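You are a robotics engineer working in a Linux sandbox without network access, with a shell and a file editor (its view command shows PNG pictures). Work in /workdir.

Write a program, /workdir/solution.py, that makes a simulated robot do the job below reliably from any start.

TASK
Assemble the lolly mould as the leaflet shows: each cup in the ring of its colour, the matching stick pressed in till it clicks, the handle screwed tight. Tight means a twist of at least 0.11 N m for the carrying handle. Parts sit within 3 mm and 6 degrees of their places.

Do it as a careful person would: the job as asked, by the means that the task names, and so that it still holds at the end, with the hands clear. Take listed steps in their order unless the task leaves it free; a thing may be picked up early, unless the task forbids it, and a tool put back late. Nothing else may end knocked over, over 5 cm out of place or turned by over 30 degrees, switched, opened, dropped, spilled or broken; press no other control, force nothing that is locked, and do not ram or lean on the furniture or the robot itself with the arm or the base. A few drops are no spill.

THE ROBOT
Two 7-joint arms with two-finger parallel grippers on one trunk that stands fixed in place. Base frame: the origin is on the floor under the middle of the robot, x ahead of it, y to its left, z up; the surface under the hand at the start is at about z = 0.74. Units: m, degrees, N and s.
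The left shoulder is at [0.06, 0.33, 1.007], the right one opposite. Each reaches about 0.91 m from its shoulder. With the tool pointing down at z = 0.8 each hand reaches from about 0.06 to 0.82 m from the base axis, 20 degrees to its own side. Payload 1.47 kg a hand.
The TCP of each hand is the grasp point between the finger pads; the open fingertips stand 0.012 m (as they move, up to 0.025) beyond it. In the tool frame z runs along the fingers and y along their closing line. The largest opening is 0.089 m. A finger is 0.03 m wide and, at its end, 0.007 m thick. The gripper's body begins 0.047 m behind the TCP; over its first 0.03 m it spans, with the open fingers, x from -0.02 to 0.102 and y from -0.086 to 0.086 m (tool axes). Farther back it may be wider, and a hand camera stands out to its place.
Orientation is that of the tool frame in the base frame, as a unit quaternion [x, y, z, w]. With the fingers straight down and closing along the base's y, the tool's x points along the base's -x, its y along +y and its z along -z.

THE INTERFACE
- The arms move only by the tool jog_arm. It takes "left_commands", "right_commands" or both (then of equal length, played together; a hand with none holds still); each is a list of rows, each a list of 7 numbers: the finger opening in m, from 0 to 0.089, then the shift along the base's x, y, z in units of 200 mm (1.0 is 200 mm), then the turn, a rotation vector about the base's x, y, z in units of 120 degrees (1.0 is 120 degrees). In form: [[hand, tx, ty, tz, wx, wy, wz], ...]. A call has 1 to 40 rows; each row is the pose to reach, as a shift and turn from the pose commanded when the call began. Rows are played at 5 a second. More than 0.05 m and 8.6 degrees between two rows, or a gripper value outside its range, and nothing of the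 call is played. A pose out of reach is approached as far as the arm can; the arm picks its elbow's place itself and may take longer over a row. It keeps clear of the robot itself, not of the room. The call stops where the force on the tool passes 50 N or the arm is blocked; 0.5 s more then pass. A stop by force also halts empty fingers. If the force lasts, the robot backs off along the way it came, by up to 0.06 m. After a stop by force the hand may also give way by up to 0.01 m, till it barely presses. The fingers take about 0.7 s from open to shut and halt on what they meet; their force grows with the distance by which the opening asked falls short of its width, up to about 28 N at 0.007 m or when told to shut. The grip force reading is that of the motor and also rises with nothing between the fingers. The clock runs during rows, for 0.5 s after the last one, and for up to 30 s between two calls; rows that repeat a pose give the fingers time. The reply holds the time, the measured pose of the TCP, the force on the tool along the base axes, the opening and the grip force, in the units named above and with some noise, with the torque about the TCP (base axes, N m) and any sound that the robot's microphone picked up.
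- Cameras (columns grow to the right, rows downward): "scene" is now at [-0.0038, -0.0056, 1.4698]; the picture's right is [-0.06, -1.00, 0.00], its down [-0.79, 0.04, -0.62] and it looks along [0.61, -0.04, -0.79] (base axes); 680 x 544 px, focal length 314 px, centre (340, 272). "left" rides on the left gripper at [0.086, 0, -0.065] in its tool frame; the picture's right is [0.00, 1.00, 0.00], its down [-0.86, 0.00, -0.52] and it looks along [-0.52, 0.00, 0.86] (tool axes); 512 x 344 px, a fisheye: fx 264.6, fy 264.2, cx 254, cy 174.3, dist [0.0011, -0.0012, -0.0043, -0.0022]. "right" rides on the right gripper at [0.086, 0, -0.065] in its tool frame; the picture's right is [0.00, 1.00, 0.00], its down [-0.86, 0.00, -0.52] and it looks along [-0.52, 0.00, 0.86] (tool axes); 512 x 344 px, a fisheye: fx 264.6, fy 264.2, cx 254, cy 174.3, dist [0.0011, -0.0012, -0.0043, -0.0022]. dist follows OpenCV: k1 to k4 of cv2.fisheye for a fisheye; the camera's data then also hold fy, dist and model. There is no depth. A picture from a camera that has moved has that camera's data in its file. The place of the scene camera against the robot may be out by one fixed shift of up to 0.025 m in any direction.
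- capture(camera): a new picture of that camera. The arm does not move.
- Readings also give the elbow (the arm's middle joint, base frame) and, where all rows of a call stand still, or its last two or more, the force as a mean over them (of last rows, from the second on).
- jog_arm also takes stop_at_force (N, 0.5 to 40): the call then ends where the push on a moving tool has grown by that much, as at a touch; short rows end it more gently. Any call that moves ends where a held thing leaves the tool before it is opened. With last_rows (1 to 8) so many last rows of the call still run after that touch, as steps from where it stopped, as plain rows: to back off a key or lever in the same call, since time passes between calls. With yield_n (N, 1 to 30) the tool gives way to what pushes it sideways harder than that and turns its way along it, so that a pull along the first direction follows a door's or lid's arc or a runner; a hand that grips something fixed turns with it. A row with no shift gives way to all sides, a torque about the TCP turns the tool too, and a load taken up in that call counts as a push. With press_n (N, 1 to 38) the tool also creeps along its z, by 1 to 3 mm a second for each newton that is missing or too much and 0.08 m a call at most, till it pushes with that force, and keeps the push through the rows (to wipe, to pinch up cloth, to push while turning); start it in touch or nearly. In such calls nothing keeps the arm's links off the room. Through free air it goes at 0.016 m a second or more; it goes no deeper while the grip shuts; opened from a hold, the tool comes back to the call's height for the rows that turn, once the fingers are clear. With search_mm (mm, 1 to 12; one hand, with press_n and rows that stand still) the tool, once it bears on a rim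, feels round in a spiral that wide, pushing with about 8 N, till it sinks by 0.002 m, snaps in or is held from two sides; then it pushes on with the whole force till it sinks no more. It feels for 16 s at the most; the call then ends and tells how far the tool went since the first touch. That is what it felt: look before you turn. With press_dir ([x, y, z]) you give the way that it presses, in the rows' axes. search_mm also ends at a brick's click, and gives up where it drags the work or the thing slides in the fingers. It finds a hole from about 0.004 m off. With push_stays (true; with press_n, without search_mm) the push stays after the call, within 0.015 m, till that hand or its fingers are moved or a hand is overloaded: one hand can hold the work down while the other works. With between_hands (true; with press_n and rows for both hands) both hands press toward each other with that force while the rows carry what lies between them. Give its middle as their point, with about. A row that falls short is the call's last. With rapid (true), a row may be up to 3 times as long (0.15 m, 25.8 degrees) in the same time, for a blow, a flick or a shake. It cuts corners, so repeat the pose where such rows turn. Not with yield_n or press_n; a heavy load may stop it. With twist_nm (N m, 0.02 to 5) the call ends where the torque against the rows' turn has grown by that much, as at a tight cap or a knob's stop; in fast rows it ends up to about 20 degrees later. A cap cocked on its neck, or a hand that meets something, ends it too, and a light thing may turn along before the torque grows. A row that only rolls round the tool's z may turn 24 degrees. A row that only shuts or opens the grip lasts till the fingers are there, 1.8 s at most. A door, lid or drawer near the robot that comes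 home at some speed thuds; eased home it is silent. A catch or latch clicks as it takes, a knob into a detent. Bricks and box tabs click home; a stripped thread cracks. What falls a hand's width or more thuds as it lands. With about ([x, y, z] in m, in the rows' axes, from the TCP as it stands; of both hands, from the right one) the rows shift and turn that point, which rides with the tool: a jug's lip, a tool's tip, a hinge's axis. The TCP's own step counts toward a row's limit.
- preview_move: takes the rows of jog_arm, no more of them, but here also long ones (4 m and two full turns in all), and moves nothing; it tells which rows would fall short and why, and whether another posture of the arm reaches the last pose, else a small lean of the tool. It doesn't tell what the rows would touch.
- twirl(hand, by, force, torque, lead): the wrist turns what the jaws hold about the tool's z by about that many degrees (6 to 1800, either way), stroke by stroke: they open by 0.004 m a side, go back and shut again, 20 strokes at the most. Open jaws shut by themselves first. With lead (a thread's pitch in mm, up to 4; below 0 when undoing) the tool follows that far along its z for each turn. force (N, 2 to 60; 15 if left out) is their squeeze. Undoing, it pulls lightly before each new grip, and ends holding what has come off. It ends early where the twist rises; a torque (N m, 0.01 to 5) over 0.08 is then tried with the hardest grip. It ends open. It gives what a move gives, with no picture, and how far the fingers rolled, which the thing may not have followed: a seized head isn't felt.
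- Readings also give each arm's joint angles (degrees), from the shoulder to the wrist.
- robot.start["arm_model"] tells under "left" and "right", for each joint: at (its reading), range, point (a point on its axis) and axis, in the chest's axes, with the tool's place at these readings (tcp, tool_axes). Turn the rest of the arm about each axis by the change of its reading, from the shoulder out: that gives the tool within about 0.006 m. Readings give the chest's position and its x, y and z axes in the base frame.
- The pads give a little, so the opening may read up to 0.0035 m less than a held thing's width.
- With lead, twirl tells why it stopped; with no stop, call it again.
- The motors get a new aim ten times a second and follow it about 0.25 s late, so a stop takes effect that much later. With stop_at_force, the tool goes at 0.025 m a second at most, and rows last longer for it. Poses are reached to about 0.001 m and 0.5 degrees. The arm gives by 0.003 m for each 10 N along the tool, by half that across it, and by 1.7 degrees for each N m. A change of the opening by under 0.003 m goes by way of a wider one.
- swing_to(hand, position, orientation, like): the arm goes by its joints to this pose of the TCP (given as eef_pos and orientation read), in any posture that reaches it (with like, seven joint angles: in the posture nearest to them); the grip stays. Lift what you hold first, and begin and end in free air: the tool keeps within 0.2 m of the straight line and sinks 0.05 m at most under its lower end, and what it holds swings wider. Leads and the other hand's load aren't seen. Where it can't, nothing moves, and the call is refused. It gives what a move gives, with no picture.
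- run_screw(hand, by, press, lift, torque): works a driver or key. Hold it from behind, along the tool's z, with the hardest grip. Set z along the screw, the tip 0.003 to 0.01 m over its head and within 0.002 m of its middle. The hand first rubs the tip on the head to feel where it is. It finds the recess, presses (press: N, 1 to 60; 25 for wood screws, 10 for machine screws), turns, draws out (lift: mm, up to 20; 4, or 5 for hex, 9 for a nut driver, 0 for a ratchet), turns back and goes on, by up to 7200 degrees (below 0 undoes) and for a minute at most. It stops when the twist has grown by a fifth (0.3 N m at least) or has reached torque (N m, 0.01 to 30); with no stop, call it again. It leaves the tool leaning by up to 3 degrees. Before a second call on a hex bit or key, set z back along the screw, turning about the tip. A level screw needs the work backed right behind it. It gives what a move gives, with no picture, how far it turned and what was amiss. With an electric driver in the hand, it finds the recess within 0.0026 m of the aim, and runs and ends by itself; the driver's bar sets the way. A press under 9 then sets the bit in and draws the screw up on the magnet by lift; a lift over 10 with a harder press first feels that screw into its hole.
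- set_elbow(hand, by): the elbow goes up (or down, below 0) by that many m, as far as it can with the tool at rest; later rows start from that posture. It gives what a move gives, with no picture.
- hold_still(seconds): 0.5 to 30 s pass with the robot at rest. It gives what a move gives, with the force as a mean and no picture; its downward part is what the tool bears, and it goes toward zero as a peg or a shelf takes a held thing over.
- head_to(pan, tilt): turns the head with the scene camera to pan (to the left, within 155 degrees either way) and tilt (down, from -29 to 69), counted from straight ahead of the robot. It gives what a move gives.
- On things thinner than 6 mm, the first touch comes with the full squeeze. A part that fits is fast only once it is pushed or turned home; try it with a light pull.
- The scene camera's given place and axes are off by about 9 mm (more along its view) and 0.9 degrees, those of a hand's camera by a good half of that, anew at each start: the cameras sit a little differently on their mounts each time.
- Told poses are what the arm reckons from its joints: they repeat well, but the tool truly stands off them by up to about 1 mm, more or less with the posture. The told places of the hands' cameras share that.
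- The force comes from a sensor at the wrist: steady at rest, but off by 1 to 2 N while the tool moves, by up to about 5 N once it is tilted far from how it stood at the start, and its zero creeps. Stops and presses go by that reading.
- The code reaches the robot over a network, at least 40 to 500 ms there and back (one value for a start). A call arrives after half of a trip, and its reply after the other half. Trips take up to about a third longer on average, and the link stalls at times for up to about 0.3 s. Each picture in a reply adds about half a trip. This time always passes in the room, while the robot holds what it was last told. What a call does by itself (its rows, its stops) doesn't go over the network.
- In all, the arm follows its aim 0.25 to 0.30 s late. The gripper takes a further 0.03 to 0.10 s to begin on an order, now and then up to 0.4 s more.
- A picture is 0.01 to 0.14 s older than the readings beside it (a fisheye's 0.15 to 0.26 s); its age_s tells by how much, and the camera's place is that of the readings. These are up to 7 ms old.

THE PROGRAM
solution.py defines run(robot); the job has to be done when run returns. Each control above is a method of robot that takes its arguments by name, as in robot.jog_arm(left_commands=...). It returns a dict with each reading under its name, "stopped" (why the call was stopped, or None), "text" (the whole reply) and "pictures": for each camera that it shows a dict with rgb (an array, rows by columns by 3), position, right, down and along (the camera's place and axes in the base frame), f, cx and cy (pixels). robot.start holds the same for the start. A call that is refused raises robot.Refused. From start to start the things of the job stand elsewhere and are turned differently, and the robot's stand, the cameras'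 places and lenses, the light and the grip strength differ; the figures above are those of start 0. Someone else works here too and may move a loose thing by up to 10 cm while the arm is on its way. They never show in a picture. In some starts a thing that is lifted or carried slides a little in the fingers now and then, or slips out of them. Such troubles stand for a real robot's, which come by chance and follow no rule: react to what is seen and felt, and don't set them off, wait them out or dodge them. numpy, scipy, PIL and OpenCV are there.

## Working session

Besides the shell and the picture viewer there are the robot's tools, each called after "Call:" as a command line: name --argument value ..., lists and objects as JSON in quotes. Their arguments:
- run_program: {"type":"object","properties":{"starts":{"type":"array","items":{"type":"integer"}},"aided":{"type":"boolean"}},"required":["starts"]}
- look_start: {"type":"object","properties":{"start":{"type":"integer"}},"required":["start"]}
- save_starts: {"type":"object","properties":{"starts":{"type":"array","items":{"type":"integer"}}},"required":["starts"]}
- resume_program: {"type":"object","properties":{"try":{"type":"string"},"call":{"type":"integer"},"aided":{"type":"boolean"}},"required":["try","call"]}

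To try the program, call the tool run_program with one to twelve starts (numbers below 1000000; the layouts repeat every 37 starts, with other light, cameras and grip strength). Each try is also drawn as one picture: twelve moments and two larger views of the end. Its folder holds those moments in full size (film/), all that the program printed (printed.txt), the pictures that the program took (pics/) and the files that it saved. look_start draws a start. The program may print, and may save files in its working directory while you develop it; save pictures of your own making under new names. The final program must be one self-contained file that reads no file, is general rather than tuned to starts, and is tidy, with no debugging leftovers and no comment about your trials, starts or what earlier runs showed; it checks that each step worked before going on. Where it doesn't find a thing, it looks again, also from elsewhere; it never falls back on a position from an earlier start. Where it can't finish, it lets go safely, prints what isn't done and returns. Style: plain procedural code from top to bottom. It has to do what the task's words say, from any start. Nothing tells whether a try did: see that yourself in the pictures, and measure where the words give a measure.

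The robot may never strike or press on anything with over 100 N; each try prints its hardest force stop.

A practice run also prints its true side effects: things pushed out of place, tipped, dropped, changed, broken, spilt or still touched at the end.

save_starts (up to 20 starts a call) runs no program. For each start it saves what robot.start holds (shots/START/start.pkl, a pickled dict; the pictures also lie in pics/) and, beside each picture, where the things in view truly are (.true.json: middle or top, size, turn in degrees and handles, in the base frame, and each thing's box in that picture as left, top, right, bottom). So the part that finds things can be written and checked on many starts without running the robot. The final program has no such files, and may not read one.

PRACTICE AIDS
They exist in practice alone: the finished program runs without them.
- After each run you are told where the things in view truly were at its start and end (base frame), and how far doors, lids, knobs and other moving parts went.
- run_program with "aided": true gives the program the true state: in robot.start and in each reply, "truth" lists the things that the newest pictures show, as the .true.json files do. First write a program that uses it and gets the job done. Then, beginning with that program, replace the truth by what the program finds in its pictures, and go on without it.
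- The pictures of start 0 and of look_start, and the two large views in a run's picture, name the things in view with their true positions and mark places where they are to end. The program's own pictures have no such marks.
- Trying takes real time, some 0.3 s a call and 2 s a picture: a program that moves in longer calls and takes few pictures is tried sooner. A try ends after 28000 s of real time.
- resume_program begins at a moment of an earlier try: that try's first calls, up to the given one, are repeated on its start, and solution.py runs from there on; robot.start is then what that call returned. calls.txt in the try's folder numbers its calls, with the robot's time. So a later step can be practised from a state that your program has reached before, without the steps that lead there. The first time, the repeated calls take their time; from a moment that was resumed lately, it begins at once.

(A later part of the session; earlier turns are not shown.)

Call:
run_program --starts '[3,4,5,6,10,11,15,16,20,21,18,23]' --aided true

```text
start 3: the program ran to its end; ended at 787 s after 302 calls; force stops 0; side effects: none; picture: runs/012_start3/film.png
truly, at the start (base frame, m): lolly stand middle [0.547, 0.032, 0.786], turned -43.0 degrees; red lolly cup middle [0.767, -0.038, 0.788], turned -6.0 degrees; orange lolly cup middle [0.531, 0.282, 0.788], turned 87.0 degrees; yellow lolly cup middle [0.614, 0.226, 0.788], turned 96.0 degrees; green lolly cup middle [0.525, 0.208, 0.788], turned 110.0 degrees; blue lolly cup middle [0.791, 0.021, 0.788], turned -33.0 degrees; purple lolly cup middle [0.733, 0.105, 0.788], turned 104.0 degrees; red lolly stick middle [0.669, -0.152, 0.81], turned -90.0 degrees; orange lolly stick middle [0.549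, -0.215, 0.81], turned -90.0 degrees; yellow lolly stick middle [0.549, -0.151, 0.81], turned -90.0 degrees; green lolly stick middle [0.609, -0.216, 0.81], turned -90.0 degrees; blue lolly stick middle [0.609, -0.152, 0.81], turned -90.0 degrees; purple lolly stick middle [0.669, -0.216, 0.81], turned -90.0 degrees; carrying handle middle [0.56, -0.311, 0.802], turned -1.0 degrees; white backdrop board middle [0.641, 0.041, 0.744], turned -90.0 degrees
truly, at the end (base frame, m): lolly stand middle [0.547, 0.032, 0.786], turned -43.0 degrees; red lolly cup middle [0.502, 0.073, 0.796], turned 29.0 degrees; orange lolly cup middle [0.559, 0.091, 0.796], turned 89.0 degrees; yellow lolly cup middle [0.605, 0.05, 0.796], turned 93.0 degrees; green lolly cup middle [0.59, -0.008, 0.796], turned 117.0 degrees; blue lolly cup middle [0.533, -0.026, 0.796], turned -33.0 degrees; purple lolly cup middle [0.49, 0.015, 0.796], turned 127.0 degrees; red lolly stick middle [0.502, 0.073, 0.831], turned -93.0 degrees; orange lolly stick middle [0.559, 0.091, 0.831], turned -94.0 degrees; yellow lolly stick middle [0.605, 0.05, 0.831], turned -90.0 degrees; green lolly stick middle [0.59, -0.008, 0.831], turned -86.0 degrees; blue lolly stick middle [0.533, -0.026, 0.831], turned -76.0 degrees; purple lolly stick middle [0.49, 0.015, 0.831], turned -95.0 degrees; carrying handle middle [0.547, 0.032, 0.869], turned 6.0 degrees; tea towel middle [0.585, 0.547, 0.762], its own corners [[0.703, 0.567, 0.741], [0.576, 0.621, 0.741], [0.518, 0.48, 0.741], [0.544, 0.436, 0.741]], 22% lying open
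The mould is assembled and its handle is tight.

start 4: the program ran to its end; ended at 719 s after 297 calls; force stops 0; side effects: none; picture: runs/012_start4/film.png
truly, at the start (base frame, m): lolly stand middle [0.64, -0.09, 0.787], turned 134.0 degrees; red lolly cup middle [0.65, 0.12, 0.788], turned -11.0 degrees; orange lolly cup middle [0.523, 0.167, 0.789], turned -6.0 degrees; yellow lolly cup middle [0.806, 0.038, 0.788], turned 26.0 degrees; green lolly cup middle [0.575, 0.226, 0.789], turned 169.0 degrees; blue lolly cup middle [0.581, 0.15, 0.789], turned -151.0 degrees; purple lolly cup middle [0.727, 0.178, 0.789], turned -6.0 degrees; red lolly stick middle [0.706, -0.283, 0.81], turned -91.0 degrees; orange lolly stick middle [0.585, -0.346, 0.81], turned -91.0 degrees; yellow lolly stick middle [0.586, -0.282, 0.81], turned -91.0 degrees; green lolly stick middle [0.645, -0.346, 0.81], turned -91.0 degrees; blue lolly stick middle [0.646, -0.283, 0.81], turned -91.0 degrees; purple lolly stick middle [0.705, -0.347, 0.81], turned -91.0 degrees; carrying handle middle [0.807, -0.18, 0.802], turned -29.0 degrees; drying block middle [0.671, -0.315, 0.779], turned -91.0 degrees; white backdrop board middle [0.678, -0.09, 0.744], turned -91.0 degrees
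truly, at the end (base frame, m): lolly stand middle [0.64, -0.09, 0.787], turned 134.0 degrees; red lolly cup middle [0.682, -0.133, 0.796], turned -61.0 degrees; orange lolly cup middle [0.624, -0.147, 0.796], turned -9.0 degrees; yellow lolly cup middle [0.582, -0.104, 0.796], turned 5.0 degrees; green lolly cup middle [0.599, -0.046, 0.797], turned 174.0 degrees; blue lolly cup middle [0.658, -0.032, 0.797], turned 179.0 degrees; purple lolly cup middle [0.699, -0.076, 0.796], turned -10.0 degrees; red lolly stick middle [0.682, -0.133, 0.832], turned -93.0 degrees; orange lolly stick middle [0.624, -0.147, 0.831], turned -86.0 degrees; yellow lolly stick middle [0.582, -0.104, 0.832], turned -88.0 degrees; green lolly stick middle [0.599, -0.046, 0.832], turned -106.0 degrees; blue lolly stick middle [0.658, -0.032, 0.832], turned -84.0 degrees; purple lolly stick middle [0.699, -0.076, 0.832], turned -98.0 degrees; carrying handle middle [0.64, -0.09, 0.87], turned -32.0 degrees
The mould is assembled and its handle is tight.

start 5: the program ran to its end; ended at 918 s after 390 calls; force stops 0; side effects: none; picture: runs/012_start5/film.png
truly, at the start (base frame, m): lolly stand middle [0.519, 0.001, 0.787], turned 157.0 degrees; red lolly cup middle [0.499, 0.149, 0.788], turned 99.0 degrees; orange lolly cup middle [0.595, 0.164, 0.789], turned 63.0 degrees; yellow lolly cup middle [0.756, 0.165, 0.789], turned -24.0 degrees; green lolly cup middle [0.678, 0.106, 0.788], turned 1.0 degrees; blue lolly cup middle [0.485, 0.229, 0.789], turned 29.0 degrees; purple lolly cup middle [0.72, -0.032, 0.788], turned 136.0 degrees; red lolly stick middle [0.671, -0.223, 0.81], turned -90.0 degrees; orange lolly stick middle [0.551, -0.287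, 0.81], turned -90.0 degrees; yellow lolly stick middle [0.551, -0.223, 0.81], turned -90.0 degrees; green lolly stick middle [0.611, -0.287, 0.81], turned -90.0 degrees; blue lolly stick middle [0.611, -0.223, 0.81], turned -90.0 degrees; purple lolly stick middle [0.671, -0.287, 0.81], turned -90.0 degrees; carrying handle middle [0.455, -0.155, 0.794], turned -177.0 degrees; drying block middle [0.636, -0.255, 0.779], turned -90.0 degrees; white backdrop board middle [0.641, -0.03, 0.744], turned -90.0 degrees
truly, at the end (base frame, m): lolly stand middle [0.561, 0.004, 0.787], turned 158.0 degrees; red lolly cup middle [0.618, -0.017, 0.796], turned 96.0 degrees; orange lolly cup middle [0.57, -0.055, 0.796], turned 59.0 degrees; yellow lolly cup middle [0.514, -0.033, 0.796], turned -65.0 degrees; green lolly cup middle [0.505, 0.027, 0.796], turned 1.0 degrees; blue lolly cup middle [0.552, 0.064, 0.797], turned 28.0 degrees; purple lolly cup middle [0.609, 0.042, 0.797], turned 107.0 degrees; red lolly stick middle [0.618, -0.017, 0.832], turned -86.0 degrees; orange lolly stick middle [0.57, -0.055, 0.831], turned -82.0 degrees; yellow lolly stick middle [0.514, -0.033, 0.832], turned -77.0 degrees; green lolly stick middle [0.505, 0.027, 0.832], turned -86.0 degrees; blue lolly stick middle [0.552, 0.064, 0.832], turned -92.0 degrees; purple lolly stick middle [0.609, 0.042, 0.832], turned -91.0 degrees; carrying handle middle [0.561, 0.004, 0.87], turned -158.0 degrees; tea towel middle [0.583, 0.445, 0.76], its own corners [[0.703, 0.466, 0.741], [0.575, 0.521, 0.741], [0.515, 0.379, 0.741], [0.544, 0.336, 0.74]], 22% lying open
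Setback: the handle didn't go in
Setback: the handle didn't go in
Setback: the handle isn't where it was
The mould is assembled and its handle is tight.

start 6: the program ran to its end; ended at 660 s after 280 calls; force stops 0; side effects: none; picture: runs/012_start6/film.png
truly, at the start (base frame, m): lolly stand middle [0.646, -0.01, 0.787], turned -155.0 degrees; red lolly cup middle [0.824, 0.335, 0.789], turned 88.0 degrees; orange lolly cup middle [0.694, 0.333, 0.789], turned -84.0 degrees; yellow lolly cup middle [0.832, 0.171, 0.788], turned -87.0 degrees; green lolly cup middle [0.673, 0.272, 0.789], turned 161.0 degrees; blue lolly cup middle [0.583, 0.257, 0.789], turned -116.0 degrees; purple lolly cup middle [0.606, 0.345, 0.789], turned -83.0 degrees; red lolly stick middle [0.721, -0.173, 0.81], turned -90.0 degrees; orange lolly stick middle [0.601, -0.237, 0.81], turned -90.0 degrees; yellow lolly stick middle [0.601, -0.173, 0.81], turned -90.0 degrees; green lolly stick middle [0.661, -0.237, 0.81], turned -90.0 degrees; blue lolly stick middle [0.661, -0.173, 0.81], turned -90.0 degrees; purple lolly stick middle [0.721, -0.237, 0.81], turned -90.0 degrees; carrying handle middle [0.55, -0.207, 0.802], turned -179.0 degrees
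truly, at the end (base frame, m): lolly stand middle [0.646, -0.01, 0.787], turned -155.0 degrees; red lolly cup middle [0.701, 0.015, 0.796], turned 16.0 degrees; orange lolly cup middle [0.695, -0.044, 0.796], turned -85.0 degrees; yellow lolly cup middle [0.642, -0.069, 0.796], turned -96.0 degrees; green lolly cup middle [0.592, -0.035, 0.796], turned 162.0 degrees; blue lolly cup middle [0.597, 0.026, 0.796], turned -123.0 degrees; purple lolly cup middle [0.652, 0.05, 0.797], turned -95.0 degrees; red lolly stick middle [0.701, 0.015, 0.832], turned -90.0 degrees; orange lolly stick middle [0.695, -0.044, 0.831], turned -60.0 degrees; yellow lolly stick middle [0.642, -0.069, 0.831], turned -97.0 degrees; green lolly stick middle [0.592, -0.035, 0.832], turned -85.0 degrees; blue lolly stick middle [0.597, 0.026, 0.832], turned -86.0 degrees; purple lolly stick middle [0.652, 0.05, 0.832], turned -96.0 degrees; carrying handle middle [0.646, -0.01, 0.87], turned -178.0 degrees; tea towel middle [0.633, 0.497, 0.761], its own corners [[0.753, 0.516, 0.741], [0.626, 0.571, 0.741], [0.567, 0.429, 0.741], [0.594, 0.386, 0.74]], 22% lying open
The mould is assembled and its handle is tight.

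start 10: the program ran to its end; ended at 863 s after 329 calls; force stops 0; side effects: none; picture: runs/012_start10/film.png
truly, at the start (base frame, m): lolly stand middle [0.656, -0.018, 0.787], turned -99.0 degrees; red lolly cup middle [0.428, 0.124, 0.755], turned -90.0 degrees; orange lolly cup middle [0.617, 0.271, 0.789], turned -22.0 degrees; yellow lolly cup middle [0.661, 0.189, 0.788], turned 19.0 degrees; green lolly cup middle [0.754, 0.379, 0.789], turned 166.0 degrees; blue lolly cup middle [0.441, -0.023, 0.78], turned 40.0 degrees; purple lolly cup middle [0.388, 0.177, 0.78], turned 150.0 degrees; red lolly stick middle [0.671, -0.173, 0.81], turned -90.0 degrees; orange lolly stick middle [0.551, -0.237, 0.81], turned -90.0 degrees; yellow lolly stick middle [0.551, -0.173, 0.81], turned -90.0 degrees; green lolly stick middle [0.611, -0.237, 0.81], turned -90.0 degrees; blue lolly stick middle [0.611, -0.173, 0.81], turned -90.0 degrees; purple lolly stick middle [0.671, -0.237, 0.81], turned -90.0 degrees; carrying handle middle [0.81, -0.118, 0.794], turned 26.0 degrees; drying block middle [0.636, -0.205, 0.779], turned -90.0 degrees; white backdrop board middle [0.641, 0.02, 0.744], turned -90.0 degrees
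truly, at the end (base frame, m): lolly stand middle [0.656, -0.017, 0.787], turned -99.0 degrees; red lolly cup middle [0.666, 0.042, 0.796], turned -56.0 degrees; orange lolly cup middle [0.713, 0.004, 0.796], turned -11.0 degrees; yellow lolly cup middle [0.703, -0.055, 0.796], turned 17.0 degrees; green lolly cup middle [0.647, -0.076, 0.796], turned -172.0 degrees; blue lolly cup middle [0.6, -0.038, 0.796], turned 44.0 degrees; purple lolly cup middle [0.609, 0.021, 0.796], turned 145.0 degrees; red lolly stick middle [0.666, 0.042, 0.832], turned -88.0 degrees; orange lolly stick middle [0.713, 0.004, 0.832], turned -83.0 degrees; yellow lolly stick middle [0.703, -0.055, 0.831], turned -114.0 degrees; green lolly stick middle [0.647, -0.076, 0.831], turned -91.0 degrees; blue lolly stick middle [0.6, -0.038, 0.831], turned -77.0 degrees; purple lolly stick middle [0.609, 0.021, 0.832], turned -81.0 degrees; carrying handle middle [0.656, -0.018, 0.87], turned 12.0 degrees; tea towel middle [0.583, 0.496, 0.76], its own corners [[0.703, 0.517, 0.741], [0.576, 0.571, 0.741], [0.516, 0.429, 0.741], [0.544, 0.386, 0.74]], 22% lying open
Setback: the blue cup can't be put in the way it is held now
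The mould is assembled and its handle is tight.

start 11: the program ran to its end; ended at 934 s after 411 calls; force stops 0; side effects: none; picture: runs/012_start11/film.png
truly, at the start (base frame, m): lolly stand middle [0.692, 0.011, 0.787], turned -90.0 degrees; red lolly cup middle [0.541, 0.032, 0.788], turned 165.0 degrees; orange lolly cup middle [0.792, 0.187, 0.788], turned -39.0 degrees; yellow lolly cup middle [0.702, 0.212, 0.788], turned -68.0 degrees; green lolly cup middle [0.484, 0.173, 0.78], turned -162.0 degrees; blue lolly cup middle [0.488, 0.306, 0.755], turned -87.0 degrees; purple lolly cup middle [0.548, 0.179, 0.788], turned -5.0 degrees; red lolly stick middle [0.721, -0.182, 0.81], turned -90.0 degrees; orange lolly stick middle [0.601, -0.245, 0.81], turned -90.0 degrees; yellow lolly stick middle [0.601, -0.181, 0.81], turned -90.0 degrees; green lolly stick middle [0.661, -0.245, 0.81], turned -90.0 degrees; blue lolly stick middle [0.661, -0.181, 0.81], turned -90.0 degrees; purple lolly stick middle [0.721, -0.245, 0.81], turned -90.0 degrees; carrying handle middle [0.813, -0.225, 0.802], turned 86.0 degrees
truly, at the end (base frame, m): lolly stand middle [0.651, 0.042, 0.787], turned -90.0 degrees; red lolly cup middle [0.651, 0.102, 0.797], turned 161.0 degrees; orange lolly cup middle [0.704, 0.073, 0.796], turned -35.0 degrees; yellow lolly cup middle [0.704, 0.013, 0.796], turned -69.0 degrees; green lolly cup middle [0.652, -0.017, 0.796], turned -171.0 degrees; blue lolly cup middle [0.6, 0.012, 0.796], turned -47.0 degrees; purple lolly cup middle [0.6, 0.072, 0.796], turned 2.0 degrees; red lolly stick middle [0.651, 0.102, 0.832], turned -97.0 degrees; orange lolly stick middle [0.704, 0.073, 0.832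], turned -81.0 degrees; yellow lolly stick middle [0.704, 0.013, 0.832], turned -89.0 degrees; green lolly stick middle [0.652, -0.017, 0.831], turned -85.0 degrees; blue lolly stick middle [0.6, 0.012, 0.832], turned -71.0 degrees; purple lolly stick middle [0.6, 0.072, 0.832], turned -91.0 degrees; carrying handle middle [0.651, 0.042, 0.87], turned 165.0 degrees; tea towel middle [0.633, 0.497, 0.76], its own corners [[0.753, 0.517, 0.741], [0.625, 0.571, 0.741], [0.565, 0.429, 0.741], [0.594, 0.387, 0.74]], 22% lying open
Setback: no way was found to bring in the handle
Setback: the handle didn't go in
Setback: the handle didn't go in
The mould is assembled and its handle is tight.

start 15: the program ran to its end; ended at 1032 s after 453 calls; force stops 0; side effects: none; picture: runs/012_start15/film.png
truly, at the start (base frame, m): lolly stand middle [0.67, -0.125, 0.786], turned -69.0 degrees; red lolly cup middle [0.708, 0.116, 0.788], turned 100.0 degrees; orange lolly cup middle [0.556, 0.206, 0.788], turned -140.0 degrees; yellow lolly cup middle [0.737, 0.04, 0.788], turned -86.0 degrees; green lolly cup middle [0.574, 0.093, 0.788], turned 1.0 degrees; blue lolly cup middle [0.523, -0.159, 0.788], turned 153.0 degrees; purple lolly cup middle [0.637, 0.185, 0.788], turned 115.0 degrees; red lolly stick middle [0.708, -0.288, 0.81], turned -89.0 degrees; orange lolly stick middle [0.589, -0.353, 0.81], turned -89.0 degrees; yellow lolly stick middle [0.588, -0.289, 0.81], turned -89.0 degrees; green lolly stick middle [0.649, -0.352, 0.81], turned -89.0 degrees; blue lolly stick middle [0.648, -0.288, 0.81], turned -89.0 degrees; purple lolly stick middle [0.709, -0.352, 0.81], turned -89.0 degrees; carrying handle middle [0.524, -0.393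, 0.802], turned 54.0 degrees; tea towel middle [0.635, 0.397, 0.762], its own corners [[0.753, 0.417, 0.741], [0.626, 0.471, 0.741], [0.568, 0.33, 0.741], [0.594, 0.288, 0.741]], 22% lying open
truly, at the end (base frame, m): lolly stand middle [0.67, -0.125, 0.786], turned -69.0 degrees; red lolly cup middle [0.65, -0.07, 0.796], turned 89.0 degrees; orange lolly cup middle [0.709, -0.078, 0.796], turned -142.0 degrees; yellow lolly cup middle [0.73, -0.135, 0.796], turned -68.0 degrees; green lolly cup middle [0.692, -0.181, 0.796], turned 5.0 degrees; blue lolly cup middle [0.633, -0.172, 0.796], turned 149.0 degrees; purple lolly cup middle [0.612, -0.116, 0.796], turned 119.0 degrees; red lolly stick middle [0.65, -0.07, 0.831], turned -84.0 degrees; orange lolly stick middle [0.709, -0.078, 0.831], turned -84.0 degrees; yellow lolly stick middle [0.73, -0.135, 0.831], turned -91.0 degrees; green lolly stick middle [0.692, -0.181, 0.831], turned -89.0 degrees; blue lolly stick middle [0.633, -0.172, 0.831], turned -93.0 degrees; purple lolly stick middle [0.612, -0.116, 0.831], turned -96.0 degrees; carrying handle middle [0.67, -0.125, 0.869], turned 50.0 degrees
Setback: the blue cup slipped out of the fingers
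Setback: the orange cup didn't go in
Setback: the orange cup didn't go in
Setback: the orange cup slipped out of the fingers
The mould is assembled and its handle is tight.

start 16: the program ran to its end; ended at 670 s after 282 calls; force stops 0; side effects: none; picture: runs/012_start16/film.png
truly, at the start (base frame, m): lolly stand middle [0.635, 0.042, 0.787], turned 151.0 degrees; red lolly cup middle [0.734, 0.203, 0.788], turned 175.0 degrees; orange lolly cup middle [0.48, 0.198, 0.78], turned 13.0 degrees; yellow lolly cup middle [0.759, -0.105, 0.788], turned 88.0 degrees; green lolly cup middle [0.583, 0.308, 0.789], turned -110.0 degrees; blue lolly cup middle [0.678, 0.311, 0.789], turned -90.0 degrees; purple lolly cup middle [0.757, 0.305, 0.789], turned -84.0 degrees; red lolly stick middle [0.714, -0.178, 0.81], turned -88.0 degrees; orange lolly stick middle [0.596, -0.246, 0.81], turned -88.0 degrees; yellow lolly stick middle [0.594, -0.182, 0.81], turned -88.0 degrees; green lolly stick middle [0.656, -0.244, 0.81], turned -88.0 degrees; blue lolly stick middle [0.654, -0.18, 0.81], turned -88.0 degrees; purple lolly stick middle [0.716, -0.242, 0.81], turned -88.0 degrees; carrying handle middle [0.817, -0.084, 0.802], turned 6.0 degrees; white backdrop board middle [0.676, 0.014, 0.744], turned -88.0 degrees
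truly, at the end (base frame, m): lolly stand middle [0.635, 0.042, 0.787], turned 151.0 degrees; red lolly cup middle [0.688, 0.014, 0.796], turned 160.0 degrees; orange lolly cup middle [0.637, -0.017, 0.796], turned 19.0 degrees; yellow lolly cup middle [0.585, 0.012, 0.796], turned 148.0 degrees; green lolly cup middle [0.583, 0.072, 0.796], turned -104.0 degrees; blue lolly cup middle [0.634, 0.102, 0.797], turned -95.0 degrees; purple lolly cup middle [0.686, 0.074, 0.796], turned -88.0 degrees; red lolly stick middle [0.688, 0.014, 0.832], turned -87.0 degrees; orange lolly stick middle [0.637, -0.018, 0.831], turned -83.0 degrees; yellow lolly stick middle [0.585, 0.012, 0.832], turned -85.0 degrees; green lolly stick middle [0.583, 0.072, 0.832], turned -89.0 degrees; blue lolly stick middle [0.634, 0.102, 0.832], turned -84.0 degrees; purple lolly stick middle [0.686, 0.074, 0.832], turned -98.0 degrees; carrying handle middle [0.635, 0.042, 0.87], turned 5.0 degrees; tea towel middle [0.633, 0.496, 0.76], its own corners [[0.753, 0.517, 0.741], [0.626, 0.571, 0.741], [0.565, 0.429, 0.741], [0.595, 0.388, 0.74]], 22% lying open
The mould is assembled and its handle is tight.

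start 20: the program ran to its end; ended at 906 s after 398 calls; force stops 0; side effects: none; picture: runs/012_start20/film.png
truly, at the start (base frame, m): lolly stand middle [0.566, 0.084, 0.787], turned -170.0 degrees; red lolly cup middle [0.665, 0.314, 0.789], turned -148.0 degrees; orange lolly cup middle [0.718, 0.118, 0.788], turned -14.0 degrees; yellow lolly cup middle [0.786, 0.287, 0.789], turned -173.0 degrees; green lolly cup middle [0.64, 0.228, 0.788], turned -16.0 degrees; blue lolly cup middle [0.794, 0.022, 0.788], turned -27.0 degrees; purple lolly cup middle [0.457, 0.29, 0.78], turned -110.0 degrees; red lolly stick middle [0.721, -0.123, 0.81], turned -90.0 degrees; orange lolly stick middle [0.601, -0.187, 0.81], turned -90.0 degrees; yellow lolly stick middle [0.601, -0.123, 0.81], turned -90.0 degrees; green lolly stick middle [0.661, -0.187, 0.81], turned -90.0 degrees; blue lolly stick middle [0.661, -0.123, 0.81], turned -90.0 degrees; purple lolly stick middle [0.721, -0.187, 0.81], turned -90.0 degrees; carrying handle middle [0.657, -0.061, 0.802], turned -77.0 degrees; white backdrop board middle [0.691, 0.07, 0.744], turned -90.0 degrees
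truly, at the end (base frame, m): lolly stand middle [0.608, 0.085, 0.787], turned -163.0 degrees; red lolly cup middle [0.666, 0.103, 0.797], turned -151.0 degrees; orange lolly cup middle [0.653, 0.044, 0.8], turned -76.0 degrees; yellow lolly cup middle [0.595, 0.027, 0.796], turned 176.0 degrees; green lolly cup middle [0.551, 0.068, 0.796], turned -19.0 degrees; blue lolly cup middle [0.565, 0.126, 0.797], turned 3.0 degrees; purple lolly cup middle [0.622, 0.144, 0.797], turned -107.0 degrees; red lolly stick middle [0.666, 0.103, 0.832], turned -86.0 degrees; orange lolly stick middle [0.647, 0.043, 0.834], turned -88.0 degrees; yellow lolly stick middle [0.595, 0.026, 0.832], turned -88.0 degrees; green lolly stick middle [0.551, 0.068, 0.832], turned -80.0 degrees; blue lolly stick middle [0.565, 0.126, 0.832], turned -97.0 degrees; purple lolly stick middle [0.622, 0.144, 0.832], turned -92.0 degrees; carrying handle middle [0.608, 0.085, 0.87], turned -79.0 degrees; tea towel middle [0.633, 0.546, 0.76], its own corners [[0.753, 0.566, 0.741], [0.626, 0.621, 0.741], [0.566, 0.479, 0.741], [0.595, 0.436, 0.74]], 22% lying open
Setback: the blue cup didn't go in
Setback: the orange stick can't be put in the way it is held now
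Setback: no way was found to bring in the orange stick
The mould is assembled and its handle is tight.

start 21: the program ran to its end; ended at 985 s after 501 calls; force stops 0; side effects: none; picture: runs/012_start21/film.png
truly, at the start (base frame, m): lolly stand middle [0.684, 0.036, 0.787], turned 127.0 degrees; red lolly cup middle [0.451, -0.033, 0.78], turned -123.0 degrees; orange lolly cup middle [0.486, 0.335, 0.789], turned 54.0 degrees; yellow lolly cup middle [0.528, 0.126, 0.788], turned -30.0 degrees; green lolly cup middle [0.745, 0.326, 0.789], turned 176.0 degrees; blue lolly cup middle [0.433, 0.162, 0.78], turned -150.0 degrees; purple lolly cup middle [0.503, 0.234, 0.789], turned -95.0 degrees; red lolly stick middle [0.671, -0.173, 0.81], turned -90.0 degrees; orange lolly stick middle [0.551, -0.237, 0.81], turned -90.0 degrees; yellow lolly stick middle [0.551, -0.173, 0.81], turned -90.0 degrees; green lolly stick middle [0.611, -0.237, 0.81], turned -90.0 degrees; blue lolly stick middle [0.611, -0.173, 0.81], turned -90.0 degrees; purple lolly stick middle [0.671, -0.237, 0.81], turned -90.0 degrees; carrying handle middle [0.818, -0.166, 0.794], turned 50.0 degrees; white backdrop board middle [0.641, 0.02, 0.744], turned -90.0 degrees; tea towel middle [0.584, 0.497, 0.761], its own corners [[0.703, 0.517, 0.741], [0.576, 0.571, 0.741], [0.517, 0.429, 0.741], [0.544, 0.386, 0.74]], 22% lying open
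truly, at the end (base frame, m): lolly stand middle [0.665, 0.057, 0.787], turned 128.0 degrees; red lolly cup middle [0.702, 0.01, 0.796], turned -121.0 degrees; orange lolly cup middle [0.643, 0.002, 0.796], turned 68.0 degrees; yellow lolly cup middle [0.606, 0.049, 0.796], turned -34.0 degrees; green lolly cup middle [0.628, 0.104, 0.796], turned -176.0 degrees; blue lolly cup middle [0.687, 0.113, 0.796], turned 169.0 degrees; purple lolly cup middle [0.724, 0.065, 0.796], turned -106.0 degrees; red lolly stick middle [0.702, 0.01, 0.831], turned -62.0 degrees; orange lolly stick middle [0.643, 0.002, 0.831], turned -87.0 degrees; yellow lolly stick middle [0.606, 0.049, 0.832], turned -88.0 degrees; green lolly stick middle [0.628, 0.104, 0.832], turned -92.0 degrees; blue lolly stick middle [0.687, 0.113, 0.832], turned -52.0 degrees; purple lolly stick middle [0.428, 0.196, 0.762], turned 109.0 degrees; carrying handle middle [0.818, -0.166, 0.794], turned 50.0 degrees; tea towel middle [0.583, 0.496, 0.76], its own corners [[0.703, 0.517, 0.741], [0.576, 0.571, 0.741], [0.516, 0.429, 0.741], [0.544, 0.386, 0.74]], 23% lying open
Setback: the green cup didn't go in
Setback: the green cup didn't go in
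Setback: the purple stick can't be put in the way it is held now
Setback: the purple stick missed its cup
Setback: the purple stick missed its cup
Setback: the purple stick missed its cup
Setback: the purple stick can't be put in the way it is held now
Setback: the purple stick isn't where it was
Setback: the purple stick isn't where it was
Setback: the purple stick isn't where it was
Not done: purple stick, handle

start 18: the program ran to its end; ended at 1370 s after 605 calls; force stops 0; side effects: none; picture: runs/012_start18/film.png
truly, at the start (base frame, m): lolly stand middle [0.716, -0.089, 0.787], turned 5.0 degrees; red lolly cup middle [0.631, 0.063, 0.788], turned -72.0 degrees; orange lolly cup middle [0.69, 0.12, 0.789], turned 87.0 degrees; yellow lolly cup middle [0.455, 0.081, 0.78], turned -142.0 degrees; green lolly cup middle [0.793, 0.09, 0.788], turned 134.0 degrees; blue lolly cup middle [0.539, 0.234, 0.789], turned 94.0 degrees; purple lolly cup middle [0.803, 0.248, 0.789], turned -134.0 degrees; red lolly stick middle [0.721, -0.273, 0.81], turned -90.0 degrees; orange lolly stick middle [0.601, -0.337, 0.81], turned -90.0 degrees; yellow lolly stick middle [0.601, -0.273, 0.81], turned -90.0 degrees; green lolly stick middle [0.661, -0.337, 0.81], turned -90.0 degrees; blue lolly stick middle [0.661, -0.273, 0.81], turned -90.0 degrees; purple lolly stick middle [0.721, -0.337, 0.81], turned -90.0 degrees; carrying handle middle [0.901, -0.3, 0.751], turned -58.0 degrees; white backdrop board middle [0.691, -0.08, 0.744], turned -90.0 degrees; tea towel middle [0.635, 0.397, 0.761], its own corners [[0.753, 0.417, 0.741], [0.626, 0.471, 0.741], [0.567, 0.33, 0.741], [0.594, 0.286, 0.74]], 22% lying open
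truly, at the end (base frame, m): lolly stand middle [0.687, -0.109, 0.787], turned 5.0 degrees; red lolly cup middle [0.627, -0.114, 0.796], turned -71.0 degrees; orange lolly cup middle [0.652, -0.06, 0.797], turned 87.0 degrees; yellow lolly cup middle [0.712, -0.054, 0.797], turned -136.0 degrees; green lolly cup middle [0.747, -0.103, 0.796], turned 135.0 degrees; blue lolly cup middle [0.722, -0.158, 0.796], turned 89.0 degrees; purple lolly cup middle [0.661, -0.162, 0.796], turned -92.0 degrees; red lolly stick middle [0.627, -0.115, 0.832], turned -90.0 degrees; orange lolly stick middle [0.652, -0.06, 0.832], turned -95.0 degrees; yellow lolly stick middle [0.712, -0.054, 0.832], turned -88.0 degrees; green lolly stick middle [0.747, -0.103, 0.832], turned -86.0 degrees; blue lolly stick middle [0.722, -0.158, 0.831], turned -97.0 degrees; purple lolly stick middle [0.661, -0.163, 0.831], turned -88.0 degrees; carrying handle middle [0.687, -0.109, 0.87], turned 140.0 degrees
Setback: the fingers didn't close on the handle
Setback: the fingers didn't close on the handle
Setback: no way was found to bring in the handle
Setback: the fingers didn't close on the handle
Setback: the fingers didn't close on the handle
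Setback: the fingers didn't close on the handle
Setback: no way was found to bring in the handle
The mould is assembled and its handle is tight.

start 23: the program ran to its end; ended at 881 s after 358 calls; force stops 0; side effects: none; picture: runs/012_start23/film.png
truly, at the start (base frame, m): lolly stand middle [0.632, 0.002, 0.786], turned -90.0 degrees; red lolly cup middle [0.429, -0.007, 0.756], turned -76.0 degrees; orange lolly cup middle [0.625, 0.262, 0.788], turned -168.0 degrees; yellow lolly cup middle [0.681, 0.178, 0.788], turned -78.0 degrees; green lolly cup middle [0.696, 0.302, 0.788], turned 75.0 degrees; blue lolly cup middle [0.434, 0.086, 0.78], turned -117.0 degrees; purple lolly cup middle [0.492, 0.17, 0.788], turned 138.0 degrees; red lolly stick middle [0.662, -0.192, 0.81], turned -90.0 degrees; orange lolly stick middle [0.541, -0.255, 0.81], turned -90.0 degrees; yellow lolly stick middle [0.542, -0.191, 0.81], turned -90.0 degrees; green lolly stick middle [0.601, -0.255, 0.81], turned -90.0 degrees; blue lolly stick middle [0.602, -0.191, 0.81], turned -90.0 degrees; purple lolly stick middle [0.661, -0.256, 0.81], turned -90.0 degrees; carrying handle middle [0.42, -0.268, 0.752], turned -121.0 degrees; drying block middle [0.626, -0.223, 0.779], turned -90.0 degrees; white backdrop board middle [0.632, 0.002, 0.744], turned -90.0 degrees
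truly, at the end (base frame, m): lolly stand middle [0.632, 0.002, 0.786], turned -90.0 degrees; red lolly cup middle [0.632, 0.062, 0.796], turned 8.0 degrees; orange lolly cup middle [0.685, 0.032, 0.796], turned -176.0 degrees; yellow lolly cup middle [0.684, -0.028, 0.796], turned -74.0 degrees; green lolly cup middle [0.632, -0.058, 0.796], turned 73.0 degrees; blue lolly cup middle [0.581, -0.028, 0.796], turned -120.0 degrees; purple lolly cup middle [0.58, 0.032, 0.796], turned 143.0 degrees; red lolly stick middle [0.632, 0.062, 0.831], turned -83.0 degrees; orange lolly stick middle [0.685, 0.032, 0.831], turned -104.0 degrees; yellow lolly stick middle [0.684, -0.028, 0.831], turned -95.0 degrees; green lolly stick middle [0.632, -0.058, 0.831], turned -88.0 degrees; blue lolly stick middle [0.581, -0.028, 0.831], turned -89.0 degrees; purple lolly stick middle [0.58, 0.032, 0.831], turned -99.0 degrees; carrying handle middle [0.632, 0.002, 0.869], turned -178.0 degrees; tea towel middle [0.585, 0.497, 0.762], its own corners [[0.703, 0.517, 0.741], [0.576, 0.571, 0.741], [0.518, 0.43, 0.741], [0.544, 0.386, 0.741]], 22% lying open
Setback: the yellow cup slipped out of the fingers
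The mould is assembled and its handle is tight.
```

```bash
cd /workdir; ls; ls -d tries/* 2>/dev/null | tail -30; wc -l src/*.py
```

```text
build.sh
ch1.py
dev.py
e1.py
e2.py
e3.py
e4.py
ed.py
f1.py
f2.py
g1.py
g2.py
g3.py
g4.py
g5.py
g6.py
g7.py
ins.py
lg.sh
loads.py
log.txt
m1.py
m2.py
m3.py
m4.py
mont.py
moved.py
overlay.py
p1.py
p2.py
p3.py
p4.py
p5.py
pf.py
pics
pr.sh
runs
shots
solution.py
src
src_v1
src_v2
start0
tab.py
v
x.py
xlib.py
  221 src/a_head.py
  270 src/b_vision.py
  182 src/c_find.py
  205 src/d_motion.py
  286 src/e_plan.py
  464 src/f_task.py
 1628 total
```

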